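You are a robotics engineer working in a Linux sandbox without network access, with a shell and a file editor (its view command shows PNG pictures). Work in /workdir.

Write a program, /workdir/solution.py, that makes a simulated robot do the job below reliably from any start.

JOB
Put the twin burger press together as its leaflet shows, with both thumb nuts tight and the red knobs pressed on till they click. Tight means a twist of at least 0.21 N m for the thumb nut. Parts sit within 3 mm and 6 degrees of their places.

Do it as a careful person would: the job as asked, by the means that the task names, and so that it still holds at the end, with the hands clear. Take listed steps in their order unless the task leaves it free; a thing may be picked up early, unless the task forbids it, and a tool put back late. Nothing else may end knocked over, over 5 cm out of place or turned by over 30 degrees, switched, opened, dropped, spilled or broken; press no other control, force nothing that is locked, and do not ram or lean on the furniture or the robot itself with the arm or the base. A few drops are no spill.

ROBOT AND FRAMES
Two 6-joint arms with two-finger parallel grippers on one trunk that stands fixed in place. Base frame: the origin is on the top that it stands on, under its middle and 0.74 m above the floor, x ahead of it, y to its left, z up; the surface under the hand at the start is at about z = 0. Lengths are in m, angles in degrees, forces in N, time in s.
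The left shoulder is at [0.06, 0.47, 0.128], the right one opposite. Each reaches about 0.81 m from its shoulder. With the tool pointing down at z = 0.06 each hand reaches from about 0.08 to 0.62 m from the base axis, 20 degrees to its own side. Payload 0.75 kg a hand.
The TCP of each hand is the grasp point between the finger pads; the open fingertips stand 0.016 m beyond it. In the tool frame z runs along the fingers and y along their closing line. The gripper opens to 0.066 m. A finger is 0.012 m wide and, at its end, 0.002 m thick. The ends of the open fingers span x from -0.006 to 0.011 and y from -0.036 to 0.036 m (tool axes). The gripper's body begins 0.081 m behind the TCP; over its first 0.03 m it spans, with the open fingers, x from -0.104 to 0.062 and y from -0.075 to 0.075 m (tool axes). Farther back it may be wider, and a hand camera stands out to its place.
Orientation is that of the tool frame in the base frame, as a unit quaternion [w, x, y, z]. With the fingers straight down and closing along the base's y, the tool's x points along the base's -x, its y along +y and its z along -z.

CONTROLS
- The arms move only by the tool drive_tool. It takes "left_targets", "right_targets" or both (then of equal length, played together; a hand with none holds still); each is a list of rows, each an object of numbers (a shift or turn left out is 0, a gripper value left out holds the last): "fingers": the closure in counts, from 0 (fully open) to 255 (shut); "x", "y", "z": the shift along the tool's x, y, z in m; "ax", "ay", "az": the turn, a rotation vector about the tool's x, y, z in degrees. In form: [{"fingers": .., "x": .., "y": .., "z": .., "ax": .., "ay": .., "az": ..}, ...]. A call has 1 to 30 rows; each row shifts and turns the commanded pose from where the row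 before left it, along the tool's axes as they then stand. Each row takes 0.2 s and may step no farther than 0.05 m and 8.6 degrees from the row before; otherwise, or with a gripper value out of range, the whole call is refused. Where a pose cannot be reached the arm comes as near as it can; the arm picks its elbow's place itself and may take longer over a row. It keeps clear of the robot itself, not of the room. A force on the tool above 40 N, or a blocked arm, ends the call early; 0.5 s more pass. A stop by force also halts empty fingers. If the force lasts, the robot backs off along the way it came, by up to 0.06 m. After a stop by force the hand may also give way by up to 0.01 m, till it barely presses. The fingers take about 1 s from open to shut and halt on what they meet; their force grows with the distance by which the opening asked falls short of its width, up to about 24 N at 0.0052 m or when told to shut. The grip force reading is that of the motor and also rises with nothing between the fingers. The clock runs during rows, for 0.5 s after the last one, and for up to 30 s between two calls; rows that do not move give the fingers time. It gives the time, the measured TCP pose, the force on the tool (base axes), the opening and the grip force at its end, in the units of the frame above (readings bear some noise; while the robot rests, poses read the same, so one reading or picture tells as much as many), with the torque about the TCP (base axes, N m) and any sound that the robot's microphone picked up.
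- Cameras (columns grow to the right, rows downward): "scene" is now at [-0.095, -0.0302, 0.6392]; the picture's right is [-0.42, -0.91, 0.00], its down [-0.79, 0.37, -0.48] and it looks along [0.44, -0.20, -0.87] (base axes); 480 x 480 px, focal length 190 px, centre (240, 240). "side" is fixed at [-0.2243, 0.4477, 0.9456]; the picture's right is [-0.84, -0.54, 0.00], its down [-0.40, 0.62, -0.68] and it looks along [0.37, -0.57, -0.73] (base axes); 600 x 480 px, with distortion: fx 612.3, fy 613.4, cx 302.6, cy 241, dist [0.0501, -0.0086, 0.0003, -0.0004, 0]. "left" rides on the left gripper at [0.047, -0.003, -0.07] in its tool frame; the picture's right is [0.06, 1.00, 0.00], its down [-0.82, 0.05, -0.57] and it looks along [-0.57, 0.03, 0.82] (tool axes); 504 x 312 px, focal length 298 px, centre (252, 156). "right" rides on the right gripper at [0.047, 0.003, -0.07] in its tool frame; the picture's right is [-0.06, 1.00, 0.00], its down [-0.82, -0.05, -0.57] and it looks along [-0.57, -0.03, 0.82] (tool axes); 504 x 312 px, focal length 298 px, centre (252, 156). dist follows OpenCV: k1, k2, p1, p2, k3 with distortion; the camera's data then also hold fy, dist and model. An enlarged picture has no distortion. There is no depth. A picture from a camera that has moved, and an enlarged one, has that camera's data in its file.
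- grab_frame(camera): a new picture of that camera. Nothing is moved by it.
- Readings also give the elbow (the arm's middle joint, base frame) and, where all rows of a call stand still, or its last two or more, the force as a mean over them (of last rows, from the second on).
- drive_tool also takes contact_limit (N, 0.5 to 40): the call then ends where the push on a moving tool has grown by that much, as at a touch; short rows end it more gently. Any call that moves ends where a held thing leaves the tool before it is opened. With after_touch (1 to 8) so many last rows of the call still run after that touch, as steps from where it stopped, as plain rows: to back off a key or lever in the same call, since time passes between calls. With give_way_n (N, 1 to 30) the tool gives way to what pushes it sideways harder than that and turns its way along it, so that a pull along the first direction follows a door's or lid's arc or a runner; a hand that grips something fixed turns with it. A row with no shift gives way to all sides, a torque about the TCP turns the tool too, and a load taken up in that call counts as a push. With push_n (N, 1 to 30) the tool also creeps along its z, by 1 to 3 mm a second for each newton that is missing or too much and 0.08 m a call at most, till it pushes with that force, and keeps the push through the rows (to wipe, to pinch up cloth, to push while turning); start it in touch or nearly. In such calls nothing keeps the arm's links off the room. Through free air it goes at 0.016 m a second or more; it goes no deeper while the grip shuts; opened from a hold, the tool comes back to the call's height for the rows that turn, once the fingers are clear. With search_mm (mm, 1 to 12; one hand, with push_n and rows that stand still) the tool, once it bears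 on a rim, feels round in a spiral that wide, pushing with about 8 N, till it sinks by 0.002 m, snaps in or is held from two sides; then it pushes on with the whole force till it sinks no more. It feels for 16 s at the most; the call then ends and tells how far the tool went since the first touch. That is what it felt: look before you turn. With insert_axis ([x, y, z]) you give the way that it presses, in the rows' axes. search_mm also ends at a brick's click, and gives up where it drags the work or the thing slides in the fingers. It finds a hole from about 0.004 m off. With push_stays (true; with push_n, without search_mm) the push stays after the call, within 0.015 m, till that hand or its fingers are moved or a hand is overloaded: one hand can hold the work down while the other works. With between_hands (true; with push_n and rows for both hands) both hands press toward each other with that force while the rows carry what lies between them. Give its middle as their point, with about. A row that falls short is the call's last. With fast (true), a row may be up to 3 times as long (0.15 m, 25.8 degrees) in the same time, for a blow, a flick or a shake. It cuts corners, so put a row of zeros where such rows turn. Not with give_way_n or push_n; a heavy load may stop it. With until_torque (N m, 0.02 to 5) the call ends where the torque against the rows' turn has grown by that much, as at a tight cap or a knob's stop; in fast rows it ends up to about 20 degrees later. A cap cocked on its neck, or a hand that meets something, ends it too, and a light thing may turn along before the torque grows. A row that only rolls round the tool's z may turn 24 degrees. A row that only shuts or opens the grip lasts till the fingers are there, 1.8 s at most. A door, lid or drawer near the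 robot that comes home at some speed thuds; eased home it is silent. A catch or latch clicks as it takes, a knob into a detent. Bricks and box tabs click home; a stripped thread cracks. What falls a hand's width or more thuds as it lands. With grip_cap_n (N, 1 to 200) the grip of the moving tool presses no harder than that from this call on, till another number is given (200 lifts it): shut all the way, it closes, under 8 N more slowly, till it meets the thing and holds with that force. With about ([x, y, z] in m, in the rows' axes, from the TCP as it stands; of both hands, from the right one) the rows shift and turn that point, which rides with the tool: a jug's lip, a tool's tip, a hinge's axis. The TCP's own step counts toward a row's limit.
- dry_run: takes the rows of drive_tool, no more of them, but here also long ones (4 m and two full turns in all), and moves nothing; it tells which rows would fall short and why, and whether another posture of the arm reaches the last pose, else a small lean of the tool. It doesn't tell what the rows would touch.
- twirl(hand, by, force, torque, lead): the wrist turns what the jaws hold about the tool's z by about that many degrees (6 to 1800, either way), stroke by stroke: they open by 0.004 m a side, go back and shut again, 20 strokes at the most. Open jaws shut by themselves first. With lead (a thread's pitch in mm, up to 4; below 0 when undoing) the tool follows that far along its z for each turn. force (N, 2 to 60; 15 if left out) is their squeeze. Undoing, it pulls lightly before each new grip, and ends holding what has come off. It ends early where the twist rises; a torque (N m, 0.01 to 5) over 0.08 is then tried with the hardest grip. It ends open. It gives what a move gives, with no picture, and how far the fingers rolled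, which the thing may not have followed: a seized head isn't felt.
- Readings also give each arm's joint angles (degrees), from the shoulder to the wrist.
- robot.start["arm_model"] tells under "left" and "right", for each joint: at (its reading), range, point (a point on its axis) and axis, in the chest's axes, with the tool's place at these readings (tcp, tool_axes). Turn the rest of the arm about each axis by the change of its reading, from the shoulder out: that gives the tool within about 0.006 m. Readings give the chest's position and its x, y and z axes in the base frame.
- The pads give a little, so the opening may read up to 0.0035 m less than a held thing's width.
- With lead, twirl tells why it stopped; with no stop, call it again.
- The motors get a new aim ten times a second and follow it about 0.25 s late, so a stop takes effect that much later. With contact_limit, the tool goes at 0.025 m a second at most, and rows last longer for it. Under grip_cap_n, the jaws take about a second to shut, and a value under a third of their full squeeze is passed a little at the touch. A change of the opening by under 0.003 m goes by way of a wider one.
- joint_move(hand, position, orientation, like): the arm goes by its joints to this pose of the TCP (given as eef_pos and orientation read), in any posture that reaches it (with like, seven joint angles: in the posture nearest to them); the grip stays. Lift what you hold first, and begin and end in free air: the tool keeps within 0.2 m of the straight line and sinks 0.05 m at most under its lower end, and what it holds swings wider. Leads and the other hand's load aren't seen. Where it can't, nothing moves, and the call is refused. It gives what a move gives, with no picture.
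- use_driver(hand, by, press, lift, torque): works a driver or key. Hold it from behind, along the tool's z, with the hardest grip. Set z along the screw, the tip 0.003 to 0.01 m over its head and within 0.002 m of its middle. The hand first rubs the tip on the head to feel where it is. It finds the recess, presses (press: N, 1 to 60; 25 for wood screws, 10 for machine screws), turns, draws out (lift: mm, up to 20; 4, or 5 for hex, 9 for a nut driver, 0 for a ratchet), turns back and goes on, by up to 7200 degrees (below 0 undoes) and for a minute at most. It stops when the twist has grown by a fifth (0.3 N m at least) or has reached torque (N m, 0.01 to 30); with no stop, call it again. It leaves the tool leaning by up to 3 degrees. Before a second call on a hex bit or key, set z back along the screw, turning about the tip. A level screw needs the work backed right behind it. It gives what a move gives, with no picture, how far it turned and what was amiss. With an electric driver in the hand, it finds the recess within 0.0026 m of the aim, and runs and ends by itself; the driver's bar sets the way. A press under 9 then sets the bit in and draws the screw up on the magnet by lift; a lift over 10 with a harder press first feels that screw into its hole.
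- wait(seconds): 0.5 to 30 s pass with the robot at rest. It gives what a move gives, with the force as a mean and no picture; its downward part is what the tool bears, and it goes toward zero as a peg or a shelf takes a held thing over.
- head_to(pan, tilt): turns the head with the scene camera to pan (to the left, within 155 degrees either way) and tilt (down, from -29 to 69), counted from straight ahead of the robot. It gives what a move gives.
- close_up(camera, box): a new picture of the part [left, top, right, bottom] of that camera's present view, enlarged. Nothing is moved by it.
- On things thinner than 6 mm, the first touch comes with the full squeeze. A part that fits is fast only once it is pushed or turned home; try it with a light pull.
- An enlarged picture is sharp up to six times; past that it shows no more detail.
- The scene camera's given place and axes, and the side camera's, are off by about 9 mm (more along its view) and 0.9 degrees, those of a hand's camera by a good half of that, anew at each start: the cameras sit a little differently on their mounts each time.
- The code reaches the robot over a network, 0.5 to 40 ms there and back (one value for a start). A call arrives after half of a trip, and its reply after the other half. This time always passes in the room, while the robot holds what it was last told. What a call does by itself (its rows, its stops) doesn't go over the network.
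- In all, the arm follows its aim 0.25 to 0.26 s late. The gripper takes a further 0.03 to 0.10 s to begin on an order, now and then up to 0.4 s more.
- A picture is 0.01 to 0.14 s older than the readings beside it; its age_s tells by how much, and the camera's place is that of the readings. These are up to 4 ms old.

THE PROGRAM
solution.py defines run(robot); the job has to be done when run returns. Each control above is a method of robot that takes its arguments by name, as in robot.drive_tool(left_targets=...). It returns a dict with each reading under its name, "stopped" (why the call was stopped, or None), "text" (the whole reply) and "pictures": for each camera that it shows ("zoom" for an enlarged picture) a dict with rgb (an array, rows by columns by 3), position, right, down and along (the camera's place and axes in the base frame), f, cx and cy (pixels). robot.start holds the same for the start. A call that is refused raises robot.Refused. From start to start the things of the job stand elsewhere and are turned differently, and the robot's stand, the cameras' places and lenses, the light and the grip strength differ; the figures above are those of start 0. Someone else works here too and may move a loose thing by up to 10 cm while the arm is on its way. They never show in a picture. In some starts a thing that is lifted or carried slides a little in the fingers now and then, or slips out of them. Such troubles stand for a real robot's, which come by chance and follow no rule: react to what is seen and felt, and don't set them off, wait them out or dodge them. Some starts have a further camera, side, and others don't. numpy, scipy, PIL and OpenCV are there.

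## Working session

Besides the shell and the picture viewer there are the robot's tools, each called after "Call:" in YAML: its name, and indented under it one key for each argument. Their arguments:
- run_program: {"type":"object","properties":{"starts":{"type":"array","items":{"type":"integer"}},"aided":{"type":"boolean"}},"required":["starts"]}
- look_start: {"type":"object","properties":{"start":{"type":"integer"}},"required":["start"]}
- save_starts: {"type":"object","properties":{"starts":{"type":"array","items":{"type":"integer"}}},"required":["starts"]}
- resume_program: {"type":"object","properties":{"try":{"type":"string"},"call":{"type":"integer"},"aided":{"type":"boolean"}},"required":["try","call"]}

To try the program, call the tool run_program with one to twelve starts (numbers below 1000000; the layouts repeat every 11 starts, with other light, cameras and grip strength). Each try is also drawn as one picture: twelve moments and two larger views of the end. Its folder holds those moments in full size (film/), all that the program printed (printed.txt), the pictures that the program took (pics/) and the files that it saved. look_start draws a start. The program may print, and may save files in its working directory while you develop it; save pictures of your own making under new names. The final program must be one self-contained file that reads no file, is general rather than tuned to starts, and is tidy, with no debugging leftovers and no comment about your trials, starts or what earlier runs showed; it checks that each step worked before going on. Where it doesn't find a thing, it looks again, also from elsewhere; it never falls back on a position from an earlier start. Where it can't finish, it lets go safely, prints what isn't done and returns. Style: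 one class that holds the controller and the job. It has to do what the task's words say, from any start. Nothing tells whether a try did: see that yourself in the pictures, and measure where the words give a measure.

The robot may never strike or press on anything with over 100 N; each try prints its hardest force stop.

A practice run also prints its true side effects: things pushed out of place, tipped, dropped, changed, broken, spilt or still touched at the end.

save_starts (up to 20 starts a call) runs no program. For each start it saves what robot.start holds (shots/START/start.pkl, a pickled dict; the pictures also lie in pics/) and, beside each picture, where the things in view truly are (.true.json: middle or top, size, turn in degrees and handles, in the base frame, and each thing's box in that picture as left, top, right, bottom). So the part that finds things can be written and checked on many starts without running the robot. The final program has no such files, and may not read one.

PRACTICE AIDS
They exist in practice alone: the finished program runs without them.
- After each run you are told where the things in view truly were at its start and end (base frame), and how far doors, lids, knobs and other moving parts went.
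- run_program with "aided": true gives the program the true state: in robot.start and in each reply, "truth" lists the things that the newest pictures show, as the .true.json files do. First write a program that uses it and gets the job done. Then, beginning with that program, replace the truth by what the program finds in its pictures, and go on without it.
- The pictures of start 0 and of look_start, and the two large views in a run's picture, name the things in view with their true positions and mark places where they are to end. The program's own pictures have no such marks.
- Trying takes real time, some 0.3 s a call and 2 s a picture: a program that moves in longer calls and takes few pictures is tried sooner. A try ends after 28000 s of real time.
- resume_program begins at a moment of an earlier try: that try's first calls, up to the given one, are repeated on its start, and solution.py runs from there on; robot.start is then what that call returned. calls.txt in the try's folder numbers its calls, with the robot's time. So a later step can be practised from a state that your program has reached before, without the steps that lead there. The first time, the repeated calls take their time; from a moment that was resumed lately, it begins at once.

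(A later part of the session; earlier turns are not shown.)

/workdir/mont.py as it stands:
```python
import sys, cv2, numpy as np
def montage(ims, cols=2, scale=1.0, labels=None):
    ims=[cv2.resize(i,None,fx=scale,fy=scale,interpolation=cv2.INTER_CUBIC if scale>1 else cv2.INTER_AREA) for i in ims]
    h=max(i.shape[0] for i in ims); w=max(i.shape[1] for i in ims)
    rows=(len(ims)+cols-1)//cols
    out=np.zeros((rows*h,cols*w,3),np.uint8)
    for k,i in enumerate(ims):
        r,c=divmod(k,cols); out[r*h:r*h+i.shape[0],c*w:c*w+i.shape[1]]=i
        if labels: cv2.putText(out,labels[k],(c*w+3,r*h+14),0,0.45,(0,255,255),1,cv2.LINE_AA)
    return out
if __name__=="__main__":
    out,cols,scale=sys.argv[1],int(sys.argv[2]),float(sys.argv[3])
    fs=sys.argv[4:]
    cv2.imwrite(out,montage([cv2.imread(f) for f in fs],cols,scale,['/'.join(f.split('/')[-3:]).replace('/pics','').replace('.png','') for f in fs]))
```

```bash
cd /workdir; cat src/d_move.py
```

```text
    # ---- keeping clear ----

    def distance_to_things(self, points, ignore=()):
        nearest = np.ones(np.shape(points)[:-1])
        for thing in self.known():
            if thing.carrier == "hand" or any(thing is other for other in ignore):
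                continue
            x, y, z = np.moveaxis(apply(inverse(self.where(thing)), points), -1, 0)
            gaps = [(np.hypot(x - middle, y) - radius, abs(z - (low + high) / 2) - (high - low) / 2)
                    for middle, radius, _, low, high in thing.shape.tubes]
            if thing.shape.slab is not None:
                half_x, half_y, height = thing.shape.slab
                gaps.append((np.maximum(abs(x) - half_x, abs(y) - half_y), abs(z - height / 2) - height / 2))
            for side, up in gaps:
                nearest = np.minimum(nearest, np.hypot(np.maximum(side, 0), np.maximum(up, 0))
                                     + np.minimum(np.maximum(side, up), 0))
        return nearest

    def distance_to_wall(self, points):
        return apply(inverse(self.wall), points)[..., 1]

    def distance_to_room(self, points):
        nearest = self.distance_to_wall(points)
        if self.room is not None:
            cells = np.moveaxis((points - GRID[0, 0]) / VOXEL, -1, 0)
            nearest = np.minimum(nearest, ndimage.map_coordinates(self.room, cells, order=1, mode="nearest"))
        for x, y, radius, height in COLUMNS:
            side = np.hypot(points[..., 0] - x, points[..., 1] - y) - radius
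            nearest = np.minimum(nearest, np.maximum(side, points[..., 2] - height))
        return nearest

    @staticmethod
    def envelope(opening, load):
        """Balls that enclose the hand and its load, and the room that is comfortable for each."""
        balls = [(FINGER_BALLS * MM + [0, opening / 2, 0, 0]) * [1, side, 1, 1] for side in (1, -1)] + [HAND_BALLS * MM]
        comfort = [0.008 if z > -5 else 0.014 for z in FINGER_BALLS[:, 2]] * 2 + [0.022] * len(HAND_BALLS)
        if load is not None:
            balls.append(np.pad(apply(load.pose, load.shape.hull), ((0, 0), (0, 1))))
            comfort += [0.02] * len(load.shape.hull)
        return np.vstack(balls), comfort

    def clearance(self, postures, opening, ignore=(), load=None):
        """The room that the arm has in each of a stack of postures, as a share of what is comfortable."""
        frames, (balls, comfort) = chain(postures), self.envelope(opening, load)
        points = apply(frames[6], balls[:, :3])
        gaps = np.minimum(self.distance_to_things(points, ignore), self.distance_to_room(points)) - balls[:, 3]
        floor = np.where(balls[:, 3] > 0.005, points[..., 2] - balls[:, 3], 1)
        back = (self.distance_to_wall(apply(frames[1], ELBOW_BALLS[:, :3])) - ELBOW_BALLS[:, 3]).min(-1)
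        bounds = np.minimum(postures - LIMITS[0], LIMITS[1] - postures).min(-1) / (3 * DEG)
        return np.minimum.reduce([(np.minimum(gaps, floor) / comfort).min(-1), back / 0.024, bounds])

    def choose(self, tools, costs, opening, retreat, ignore=(), load=None, leeway=6 * MM):
        """The cheapest of these tool poses that the arm has room for, also when backed off by the retreats.

        A pose that the robot refuses makes those like it dearer.
        """
        tools = np.array(tools)
        ways = np.repeat(tools[:, None], 4, 1)
        ways[..., :3, 3] += np.linspace(0, 1, 4)[:, None] * np.reshape(retreat, (-1, 1, 3))
        room = self.clearance(solve_arm(ways), opening, ignore, load).min(1)
        costs = np.where(room > -0.15, costs + 12 * (1 - room.clip(None, 1)) ** 2, np.inf)
        marks = tools[:, :3] @ np.array([[0, 0, -0.2, 1], [0.025, 0, -0.1, 1]]).T
        for _ in range(min(30, np.isfinite(costs).sum())):
            index = costs.argmin()
            if self.reachable(ways[index, ::-1], leeway):
                return tools[index]
            costs += 2 * np.exp(-((marks - marks[index]) ** 2).sum((1, 2)) / 0.04 ** 2)
            costs[index] = np.inf
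        return None

    def reachable(self, tools, leeway):
        """Whether the robot's own guard lets the arm into these poses, and by the leeway beyond the last."""
        beyond = [pose(leeway * (side - EZ / 2)) @ tools[-1] for side in (EX, EY, -EX, -EY)]
        here, postures = self.posture(), solve_arm(np.array([*tools, *beyond])) - self.errors[JOINTS]
        way = chain(np.vstack([np.linspace(here, postures[0], 5)[1:], postures[1:]]))[-1]
        return "fall short" not in self.call("dry_run", right_targets=self.rows(self.aim, way))["text"]

    # ---- moving ----

    @staticmethod
    def rows(start, tools):
        steps = inverse(np.concatenate([[start], tools[:-1]])) @ tools
        return [dict(zip(("x", "y", "z", "ax", "ay", "az"), np.r_[step[:3, 3], turn_of(step) / DEG].tolist()))
                for step in steps]

    def drive(self, rows, **options):
        """Plays rows on the right arm; a call that is cut short is a setback."""
        reply = self.call("drive_tool", right_targets=rows, **options)
        if reply["stopped"] or "out of reach" in reply["text"] or options:
            self.restart_aim()
        if reply["stopped"]:
            raise RuntimeError(f"the arm stopped: {reply['stopped']}")

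    def restart_aim(self):
        self.aim, self.sense, self.lag = self.tool_reading(), np.zeros(6), np.zeros(6)

    def follow(self, postures):
        """Leads the joints through these true postures, each ahead by its friction."""
        postures, aims = np.array(postures) - self.errors[JOINTS], [self.aim]
        for step, posture in zip(np.diff(postures, axis=0, prepend=[self.posture()]), postures):
            self.sense = np.where(abs(step) > 0.02 * DEG, np.sign(step), self.sense)
            aim = chain(posture + self.lag + FRICTION * self.sense)[-1]
            change = inverse(aims[-1]) @ aim
            count = max(np.linalg.norm(change[:3, 3]) / 0.048, np.linalg.norm(turn_of(change)) / (8.4 * DEG))
            aims.extend(blend(aims[-1], aim, int(count) + 1))
        rows, self.aim = self.rows(self.aim, np.array(aims[1:])) + [STILL] * 2, aims[-1]
        for first in range(0, len(rows), 30):
            self.drive(rows[first:first + 30])
        self.lag = np.clip(solve_arm(self.aim) - self.posture() - FRICTION * self.sense, -3 * DEG, 3 * DEG)
        if abs(self.posture() - postures[-1]).max() > 7 * DEG:
            self.restart_aim()
            raise RuntimeError("the arm did not get where it was sent")

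    def relax(self):
        """Stops leading the joints, so that the tool stays where it is even when it is shaken."""
        self.sense = np.zeros(6)
        self.follow([self.posture() + self.errors[JOINTS]])

    def slide(self, tool, step=0.008):
        """Moves the tool straight to a pose, easing in and out."""
        here = self.where("hand")
        change = inverse(here) @ tool
        count = int(max(np.linalg.norm(change[:3, 3]) / step, np.linalg.norm(turn_of(change)) / (4 * DEG))) + 1
        self.follow(solve_arm(blend(here, tool, 2 * count)[[*range(0, 2 * count, 2), -1]]))

    def lift_to(self, tool):
        """Slides to a pose, and again if the tool stays well below it."""
        for _ in range(3):
            self.slide(tool)
            if (tool - self.where("hand"))[2, 3] < 5 * MM:
                break

    def rise(self, height):
        self.lift_to(pose(height * EZ) @ self.where("hand"))

    def back_off(self, height=0.):
        """Lifts the fingertips to this height, and on till the hand and its load are clear of all things."""
        hand, (balls, _) = self.where("hand"), self.envelope(self.opening(), self.held())
        lifts = np.arange(0.01, 0.15, 0.005)
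        points = apply(hand, balls[:, :3]) + lifts[:, None, None] * EZ
        close = (self.distance_to_things(points) - balls[:, 3]).min(1) < 0.02
        self.rise(max(lifts[close].max(initial=lifts[0]), height - apply(hand, PINCH)[2]))

    def pressing(self):
        return self.reading.get("right_mean force", self.reading["right_contact_force"])[2] > TOUCH

    def creep(self, tool, step, up=EZ):
        """Lowers the tool to a pose in short steps, aiming afresh at each, till it is there or bears on something.

        Returns the way that is left.
        """
        gap = (self.where("hand") - tool)[:3, 3] @ up
        for _ in range(int(gap / step) + 5):
            if gap < 0.7 * MM:
                break
            stride = min(gap, step)
            self.slide(pose((gap - stride) * up) @ tool, 0.0025)
            before, gap = gap, (self.where("hand") - tool)[:3, 3] @ up
            if self.pressing() and before - gap < 0.5 * stride:
                break
        return gap

    def way_to(self, tool):
        """The postures of the shortest way to a pose that clears everything, and the least room on that way."""
        ends = np.array([self.where("hand"), tool])
        outward = unit((ends[:, :3, 3] - SHOULDER) * [1, 1, 0])
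        ways, radial = [], (0, 0.08, -0.08)
        for rise, off_wall, *shifts in itertools.product((0, 0.03, 0.06, 0.1, 0.15), (0, 0.06), radial, radial):
            vias = ends.copy()
            vias[:, :3, 3] += outward * np.array(shifts)[:, None] + off_wall * EY
            vias[:, 2, 3] = np.maximum(ends[:, 2, 3], ends[:, 2, 3].mean() + rise if rise else 0)
            ways.append(solve_arm(np.array([ends[0], *vias, ends[1]])))
        ways = np.array(ways)
        legs = np.linspace(ways[:, :-1], ways[:, 1:], 12, axis=2)
        room = self.clearance(legs, self.opening(), load=self.held()).clip(None, 1.5)
        lengths = np.linalg.norm(np.diff(chain(legs)[-1][..., :3, 3], axis=2), axis=-1).sum(2)
        lengths += 0.05 * abs(np.diff(ways[..., 5]))
        crowding = np.maximum(1.5 - room, 0) ** 2 + 30 * np.maximum(0.4 - room, 0) + 200 * np.maximum(-room, 0)
        best = (lengths * (1 + 6 * crowding.mean(2))).sum(1).argmin()
        return ways[best], room[best].min() - min(room[best, 0, 0], 0)

    def travel(self, tool, least_room=-np.inf):
        """Moves to a pose with whatever the hand holds, unless the way has too little room; tells whether it did."""
        way, room = self.way_to(tool)
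        if room < least_room:
            return False
        spans = np.maximum(np.linalg.norm(np.diff(chain(way)[-1][:, :3, 3], axis=0), axis=1) / 0.028,
                           abs(np.diff(way, axis=0)).max(1) / (7 * DEG)) + 1e-6
        marks = np.r_[0, np.cumsum(spans)]
        shares = np.linspace(0, 1, int(marks[-1] * 1.3) + 4)[1:]
        shares = marks[-1] * (shares - 0.1 * np.sin(2 * np.pi * shares))
        self.follow(np.column_stack([np.interp(shares, marks, joint) for joint in way.T]))
        return True

    def trim(self, tool, local, tolerance, lever=0.):
        """Brings the tool's point local over where this pose has it, with the joints that have least friction.

        With a lever, the turn about the upright counts as much as it shifts a point that far out.
        """
        light = [0, 4, 5] if lever else [0, 4]
        for _ in range(7):
            here, slopes = self.hand()
            point = apply(here, local)
            miss = np.r_[(apply(tool, local) - point)[:2], lever * turn_of(tool @ inverse(here))[2]]
            if np.linalg.norm(miss) < tolerance:
                break
            shifts = slopes[:3, light] + np.cross(slopes[3:, light].T, point).T
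            effects, change = np.vstack([shifts[:2], lever * slopes[5, light]]), np.zeros(6)
            change[light] = 0.8 * np.linalg.lstsq(effects, miss, rcond=1e-2)[0]
            change[abs(change) < 0.035 * DEG] = 0
            self.follow([self.posture() + self.errors[JOINTS] + change])

    def roll(self, angle, **options):
        """Turns the wrist alone; gives the twist that then holds against it, or None if that stopped it."""
        count = int(abs(angle) / (23 * DEG)) + 1
        self.aim, self.sense[5] = self.aim @ pose(turn=angle * EZ), np.sign(angle)
        rows = [{"az": angle / DEG / count}] * count + [STILL] * 2
        if self.call("drive_tool", right_targets=rows, **options)["stopped"]:
            return self.restart_aim()
        return -np.sign(angle) * self.tool_reading()[:3, 2] @ self.reading["right_ft_torque"]

    def grip(self, opening):
        self.drive([{"fingers": int(np.clip(255 * (1 - opening / OPEN), 0, 255))}, STILL])

    def opening(self):
        return self.reading["right_grip_width"]
```

```bash
cd /workdir; python3 - <<'E'
import re
L=[l.split() for l in open('runs/065_start107/calls.txt')]
s=''
for l in L[140:760]:
    c={'drive_tool':'d','grab_frame':'G','close_up':'z','dry_run':'?','joint_move':'J','head_to':'H'}.get(l[3],l[3])
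    s+= (f' [{l[0]}@{float(l[1]):.0f}]' if c=='G' else c)
print(s)
E
cat dev/wrap.py; cat dev/show.py | head -40; cat dev/replay.py | head -60
```

```text
d [142@177]zzd [146@180]zddddddd [155@192]z?d [159@196]zzd [163@198]zd?d [168@204]zdddddddddz?d [182@228]zzd?d [188@233]zzd [192@237]zddddddd [201@248]z?ddddd?d [211@262]z?d [215@268]z?d [219@275]z?d [223@281]z?dd [228@292]zdzzzzzzz?d [240@305]?d [243@310]z?d [247@316]z?ddd [253@332]z?dd [258@353]?d [261@357]z?d [265@363]z?dd [270@376]z?dd [275@403]zzd?d [281@410]zzd [285@413]zdddddddd [295@426]z?d [299@432]zzd [303@436]zzdddd [310@442]zzd [314@444]zzdddd [321@451]zzd [325@454]zdd?d [331@462]zddddddddddz?d [346@487]zzd?d [352@493]zzd [356@496]zdddddd [364@506]z?d [368@509]zzd [372@513]zzdddddddddd [385@527]zzd [389@530]zzddddd [397@538]zzd [401@541]zzdd [406@545]zd?d [411@551]zdddddddddzd?d [426@576]zzd [430@579]zddddddd [439@590]z?d [443@592]zdddddddddddd?d [459@613]zzd [463@616]zdddddd [471@626]z?d [475@630]zzd [479@634]zzddddddddd [491@646]zzd [495@649]zzdddddd [504@658]zzd [508@661]zdd?d [514@668]zddddddddddzd?d [530@695]zzd [534@699]zddddddd [543@710]z?d [547@713]zzd [551@717]zzddd [557@722]zzd [561@725]zzddddd [569@733]zzd [573@736]zzdddd [580@743]zzd [584@746]zzdddddddd [595@757]zzd [599@760]zzddddddd [609@770]zzd [613@773]zzddddd [621@781]zzd [625@783]zddd?d [632@793]zdddddddddzd?d [647@818]zzd [651@821]zddddddddddd [664@837]z?d [668@839]zdddddddddd?d [682@856]zzd [686@860]zdddddddd [696@872]z?d [700@877]zzd [704@881]zzdddddddddd [717@895]zzddd [723@900]zd?dd [729@910]zzd [733@913]zddddddd [742@924]z?d [746@929]zdddddddddd?dd
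"""Development wrapper: logs calls, fits and moves of press.PressAssembler."""
import sys,pickle,traceback,time,os,json
sys.path[:0]=['/workdir','/workdir/dev']
import numpy as np, cv2
from press import *
np.set_printoptions(suppress=True,linewidth=200,precision=1)
def overlay(A,p,things):
    im=p.rgb[...,::-1].copy();m=A.open_view(p)
    for t in things:
        if t.pose is None: continue
        o=A.outline(p,t,m)
        if len(o.scale)<4: continue
        off,w=A.nearest_edges(p,o,.5*MM)
        for (a,b),k in zip(o.pixels,w): cv2.circle(im,(int(a*16),int(b*16)),10,(255,0,255) if k>.25 else (255,255,0),-1,cv2.LINE_AA,4)
    return im
class Dev(PressAssembler):
    def __init__(s,robot):
        s.f=open('log.txt','w',buffering=1);s.n=0;s.depth=0;s.k=0;s.t0=time.time();os.makedirs('ov',exist_ok=True);s.raw=[];s.shares=[];super().__init__(robot)
    def say(s,*a): print(f'{s.n:4d} {s.reading["clock"]:6.1f}',' '*s.depth,*a,file=s.f)
    def call(s,control,**k):
        r=super().call(control,**k);s.n+=1
        s.raw.append((s.n,control,k,{a:b for a,b in r.items() if a not in('pictures','truth')}))
        t=r['text']
        if control=='dry_run':
            if 'fall short' in t: s.say('DRY',t[29:120].replace('\n',' | '))
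        elif control not in('grab_frame','close_up'):
            extra=[l for l in t.split('\n') if not l.startswith(('left_','right_','chest','head pan','clock','right joints allow','left joints allow','stops so far'))]
            if extra or 'push_n' in k: s.say('CALL',control,{a:b for a,b in k.items() if 'targets' not in a},' | '.join(extra)[:330],'tool',s.where('hand')[:3,3]/MM,'open',r['right_grip_width'])
        return r
    def match(s,*a):
        r=super().match(*a);s.shares.append(r[0]);return r
    def fit(s,pictures,t,*a): return s.logged(super().fit,pictures,t,*a)
    def follow_up(s,pictures,t,*a): return s.logged(super().follow_up,pictures,t,*a)
    def logged(s,f,pictures,t,*args):
        b=s.frame(t,pictures[0].joints)[0]
        ok=f(pictures,t,*args);s.k+=1
        a=s.frame(t,pictures[0].joints)[0];loc=t.pose
        s.say(f'fit#{s.k} {t.kind}','ok' if ok else 'NO',' '.join(f'{x:.2f}' for x in s.shares),'at',a[:3,3]/MM,'d',(a-b)[:3,3]/MM,'tilt',a[:2,2]/DEG,*(['in hand',loc[:3,3]/MM,f'{np.arccos(min(1,-loc[2,2]))/DEG:.0f}'] if t.carrier=='hand' else ['on base',loc[:3,3]/MM] if t.carrier is s.base else []),f'yaw {heading(a[:3,0])/DEG:.1f}'*(t.kind=='base'));s.shares=[]
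        if pictures[0].joints is not None:
            sel=pictures[:2] if len(pictures)<5 else pictures[1:4:2]
            cv2.imwrite(f'ov/{s.k:03d}.jpg',np.hstack([overlay(s,p,[t]) for p in sel]),[1,88])
        return ok
    def follow(s,postures):
        try: super().follow(postures)
        finally:
            e=s.where('hand');g=chain(postures[-1])[-1]
            s.say('move',len(postures),'to',g[:3,3]/MM,'err',(e-g)[:3,3]/MM,f'lag {abs(s.lag).max()/DEG:.1f}','F',np.array(s.reading.get('right_mean force',s.reading['right_contact_force'])))
    def choose(s,tools,costs,opening,retreat,ignore=(),load=None,**k):
        t=super().choose(tools,costs,opening,retreat,ignore,load,**k)
        s.say('choose',None if t is None else f'q {solve_arm(t)/DEG} lean {np.arccos(min(1,-t[2,2]))/DEG:.0f} room {s.clearance(solve_arm(t),opening,ignore,load):.2f}');return t
    def grip(s,o):
        super().grip(o);s.say(f'grip {o/MM:.0f} -> {s.opening()/MM:.1f}')
    def roll(s,a,**k):
        t=super().roll(a,**k);s.say(f'roll {a/DEG:.0f} twist',t and round(t,2),'tool',s.where('hand')[:3,3]/MM);return t
    def miss(s,part,frame):
        m=super().miss(part,frame)
        if m[0]<.03 and not any(part is x for x in s.fitted.values()): s.say('miss',np.array(m)/[MM,MM,DEG])
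        return m
    def try_poses(s,pictures,t,frames,*a):
        t0=time.time();sh,fr=super().try_poses(pictures,t,frames,*a);top=sorted(s.shares)[::-1][:3];s.shares=[];s.k+=1
        if fr is None: s.say('try none');return sh,fr
        s.say(f'try#{s.k} {t.kind} n={len(frames)} {time.time()-t0:.0f}s',f'{sh:.2f} tilt {np.arccos(fr[2,2].clip(-1,1))/DEG:.0f} yaw {heading(fr[:3,2])/DEG:.0f} {(fr[:3,3]/MM).round().astype(int)} top {max(top):.2f}')
        old=t.pose;t.pose=inverse(s.where(t.carrier))@fr
        cv2.imwrite(f'ov/{s.k:03d}.jpg',np.hstack([overlay(s,p,[t]) for p in pictures[:3]]),[1,88]);t.pose=old
        return sh,fr
    def way_to(s,tool):
        w,r=super().way_to(tool)
        if r<.3: s.say(f'TIGHT way {r:.2f} to',tool[:3,3]/MM)
        return w,r
    def lay(s,part,frame):
        s.say('LAY',part.kind,frame[:3,3]/MM,f'tilt {np.arccos(frame[2,2].clip(-1,1))/DEG:.0f} yaw {heading(frame[:3,2])/DEG:.0f}');super().lay(part,frame)
    def blots(s,pictures,part):
        r=super().blots(pictures,part)
        if r: s.say('blots',part.kind,*[(x/MM).round().astype(int) for x in r])
        return r
    def rule_out_empty_ring(s,pictures,part):
        if part.kind=='disc' and part.pose is not None:
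            v,pts=s.table_view(pictures),apply(s.where(part),part.shape.hull*[.5,.5,1])
            s.say(f'GREEN {s.behind(v.green,v.eye,pts).mean():.2f} of {s.behind(1.*v.covered,v.eye,pts).mean():.2f}')
        super().rule_out_empty_ring(pictures,part)
    def forget(s,t):
        s.say('FORGET',t.kind);super().forget(t)
def traced(name):
    def f(s,*a,**k):
        s.say('>>',name,*[getattr(x,'kind',x) for x in a if not isinstance(x,(np.ndarray,list))]);s.depth+=1
        try: return getattr(super(Dev,s),name)(*a,**k)
        except RuntimeError as e:
            if not getattr(e,'said',0): s.say('!!',name,e);e.said=1
            raise
        finally: s.depth-=1
    setattr(Dev,name,f)
for n in('survey','calibrate','take','insert','lower_in','set_aside','let_go','do_step','tighten','press_on','recover','search','examine','back_off','seek_on_press','stand_up','reseat','mend_rings','withdraw','draw_clear'):
    if hasattr(PressAssembler,n): traced(n)
def snapshot(A):
    st={k:v for k,v in A.__dict__.items() if k not in('robot','f','raw','setbacks')}
    st['first_survey']=[SimpleNamespace(**{k:v for k,v in vars(p).items() if k not in('slopes','grain')}) for p in A.first_survey]
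    st['reading']={k:v for k,v in A.reading.items() if k!='pictures'}
    os.makedirs('state',exist_ok=True);pickle.dump(st,open(f'state/{A.n}.pkl','wb'))
def _do_step(s,*a,_f=Dev.do_step):
    snapshot(s);return _f(s,*a)
Dev.do_step=_do_step
def restore(A,run,n):
    st=pickle.load(open(f'/workdir/runs/{run}/state/{n}.pkl','rb'))
    for k in('t0','depth'): st.pop(k,None)
    A.__dict__.update(st);A.n=n;A.reading=A.robot.start
    for t in A.things:
        t.shape=SHAPES[t.kind];t.number=[id(x) for x in A.things].index(id(t))
        for k,v in vars(A.fresh).items(): t.__dict__.setdefault(k,v)
    if np.ndim(A.wall)==0: A.wall=pose(A.wall*EY);A.map_room()
def go_on(A,steps=99):
    try:
        for st in [st for st in STEPS if st not in A.fitted][:steps]: A.do_step(*st)
    except RuntimeError as e: print('Giving up',e)
    A.withdraw()
def run(robot,job=Dev.assemble,state=None,cls=Dev):
    A=cls(robot);A.fresh=SimpleNamespace(**vars(A.base))
    import shutil;shutil.copy('/workdir/press.py','press.py')
    if state: restore(A,*state)
    else: pickle.dump(dict(robot.start),open('start.pkl','wb'))
    try: job(A)
    except Exception as e:
        A.say(traceback.format_exc());print('CRASHED',repr(e)[:150])
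    finally:
        A.say('errors',A.errors[:6]/DEG,A.errors[6:9]/MM,'wall',A.distance_to_wall(SHOULDER),'real',time.time()-A.t0)
        pickle.dump(A.raw,open('raw.pkl','wb'))
import sys; sys.path.insert(0,'/workdir');sys.path.insert(0,'/workdir/dev')
from lab import *; from mont import montage
run,out,cols,scale=sys.argv[1],sys.argv[2],int(sys.argv[3]),float(sys.argv[4])
P=loadpics(run); sel=[]
for a in sys.argv[5:]:
    if a[0].isdigit():
        r=[int(x) for x in a.split(':')]; sel+=[r[0]] if len(r)==1 else list(range(*r))
    else: sel+=[i for i,p in enumerate(P) if p['tag']==a]
sel=[i for i in sel if i<len(P)]
cv2.imwrite(out,montage([P[i]['rgb'][...,::-1] for i in sel],cols,scale,[f"{i} {P[i]['tag']}" for i in sel]))
"""replay.py RUN CALL: re-runs the recorded replies through the code that made them, saves the state at that call."""
import sys,pickle,glob,json,os,importlib.util
sys.path[:0]=['/workdir','/workdir/dev']
import numpy as np, cv2
class Stop(BaseException): pass
def shot(f):
    d=json.load(open(f));d['rgb']=cv2.imread(f[:-4]+'png')[...,::-1].copy();return d
class Tape:
    Refused=type('Refused',(Exception,),{})
    def __init__(s,run,stop):
        s.raw=pickle.load(open(run+'/raw.pkl','rb'));s.n=0;s.stop=stop
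        s.pics=sorted((f for f in glob.glob(run+'/pics/*.json') if not os.path.basename(f).startswith('000') and 'true' not in f),key=lambda f:int(os.path.basename(f).split('_')[0]))
        num=run.rstrip('/').split('start')[-1];f=run+'/start.pkl'
        s.start=pickle.load(open(f if os.path.exists(f) else f'/workdir/shots/{num}/start.pkl','rb'))
    def __getattr__(s,name):
        def f(**k):
            if s.n==s.stop: raise Stop
            n,c,a,r=s.raw[s.n];s.n+=1
            assert c==name,(n,c,name)
            r=dict(r)
            if c in('grab_frame','close_up'): p=s.pics.pop(0);r['pictures']={p[:-5].split('_')[-1]:shot(p)}
            return r
        return f
def state(A): return {k:v for k,v in A.__dict__.items() if k not in('robot','f','raw')}
if __name__=='__main__':
    run,n=sys.argv[1],int(sys.argv[2])
    spec=importlib.util.spec_from_file_location('old',sys.argv[3] if len(sys.argv)>3 else run+'/press.py');old=importlib.util.module_from_spec(spec);spec.loader.exec_module(old)
    A=old.PressAssembler(Tape(run,n))
    try: A.assemble()
    except Stop: pass
    os.makedirs(run+'/state',exist_ok=True);pickle.dump(state(A),open(f'{run}/state/{n}.pkl','wb'));print('saved',A.robot.n,list(A.fitted),A.held() and A.held().kind)
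```

```bash
cd /workdir; cat > dev/mm.py <<'E'
import sys,cv2,glob,os
sys.path[:0]=['/workdir','/workdir/dev']
from mont import montage
run,out,cols,scale=sys.argv[1],sys.argv[2],int(sys.argv[3]),float(sys.argv[4])
fs=[]
for a in sys.argv[5:]:
    g=glob.glob(f'runs/{run}/pics/{int(a):03d}_*.png')
    if g: fs.append(g[0])
cv2.imwrite(out,montage([cv2.imread(f) for f in fs],cols,scale,[os.path.basename(f) for f in fs]))
E
ls runs/065_start107/pics/*_right.png | xargs -n1 basename | sed 's/_right.png//' | sort -n | tr '\n' ' '; ls runs/065_start107/pics | grep -E '^(3[0-9][0-9])_.*png' | tr '\n' ' ' | cut -c1-400
```

```text
000 014 017 022 026 031 035 040 044 052 056 073 077 081 093 099 105 110 115 130 135 138 153 159 165 169 180 184 188 194 210 216 220 230 241 246 250 254 260 273 276 280 287 293 296 300 306 312 318 323 333 337 342 349 353 360 364 371 387 393 397 405 409 414 427 431 439 444 449 454 470 474 483 487 504 508 516 520 524 537 541 550 554 560 577 581 591 595 599 605 609 617 621 628 633 644 648 658 662 670 674 682 697 701 715 719 733 737 748 752 756 769 775 781 785 795 799 814 832 836 841 845 850 855 859 862 866 871 876 879 882 886 891 895 899 904 910 913 917 922 927 931 937 941 944 948 953 959 964 969 974 979 984 989 992 995 1000 1006 1012 1016 1021 1026 1029 1033 1039 1044 1047 1051 1056 1062 1066 1070 1075 1079 1083 1089 1094 1097 1101 1106 1111 1114 1117 1122 1127 1132 1135 1138 1141 1147 1151 1167 1174 1190 1196 1213 1230 1247 1264 1282 300_right.png 301_zoom.png 306_right.png 307_zoom.png 312_right.png 313_zoom.png 314_zoom.png 318_right.png 319_zoom.png 320_zoom.png 323_right.png 324_zoom.png 333_right.png 334_zoom.png 337_right.png 338_zoom.png 339_zoom.png 342_right.png 343_zoom.png 344_zoom.png 349_right.png 350_zoom.png 351_zoom.png 353_right.png 354_zoom.png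 355_zoom.png 360_right.png 361_zoom.png 362_zoom.png 364_right.pn
```

```bash
cd /workdir; cat > dev/mm.py <<'E'
import sys,cv2,glob,os
sys.path[:0]=['/workdir','/workdir/dev']
from mont import montage
run,out,cols,scale,lo,hi=sys.argv[1],sys.argv[2],int(sys.argv[3]),float(sys.argv[4]),int(sys.argv[5]),int(sys.argv[6])
L=[l.split() for l in open(f'runs/{run}/calls.txt')]
L=[l for l in L if l[0].isdigit() and l[3] in('grab_frame','close_up')]
fs=sorted((f for f in glob.glob(f'runs/{run}/pics/*.png') if not os.path.basename(f).startswith('000')),key=lambda f:int(os.path.basename(f).split('_')[0]))
print(len(L),len(fs))
kind=sys.argv[7] if len(sys.argv)>7 else 'right'
sel=[(f,l) for f,l in zip(fs,L) if lo<=int(l[0])<=hi and kind in f]
cv2.imwrite(out,montage([cv2.resize(cv2.imread(f),(504,312)) for f,l in sel],cols,scale,[f'{l[0]} {float(l[1]):.0f}s' for f,l in sel]))
print(len(sel))
E
python3 dev/mm.py 065_start107 m1.png 5 0.55 140 445;  python3 dev/mm.py 065_start107 m2.png 5 0.55 446 760
```

```text
509 509
50
509 509
43
```

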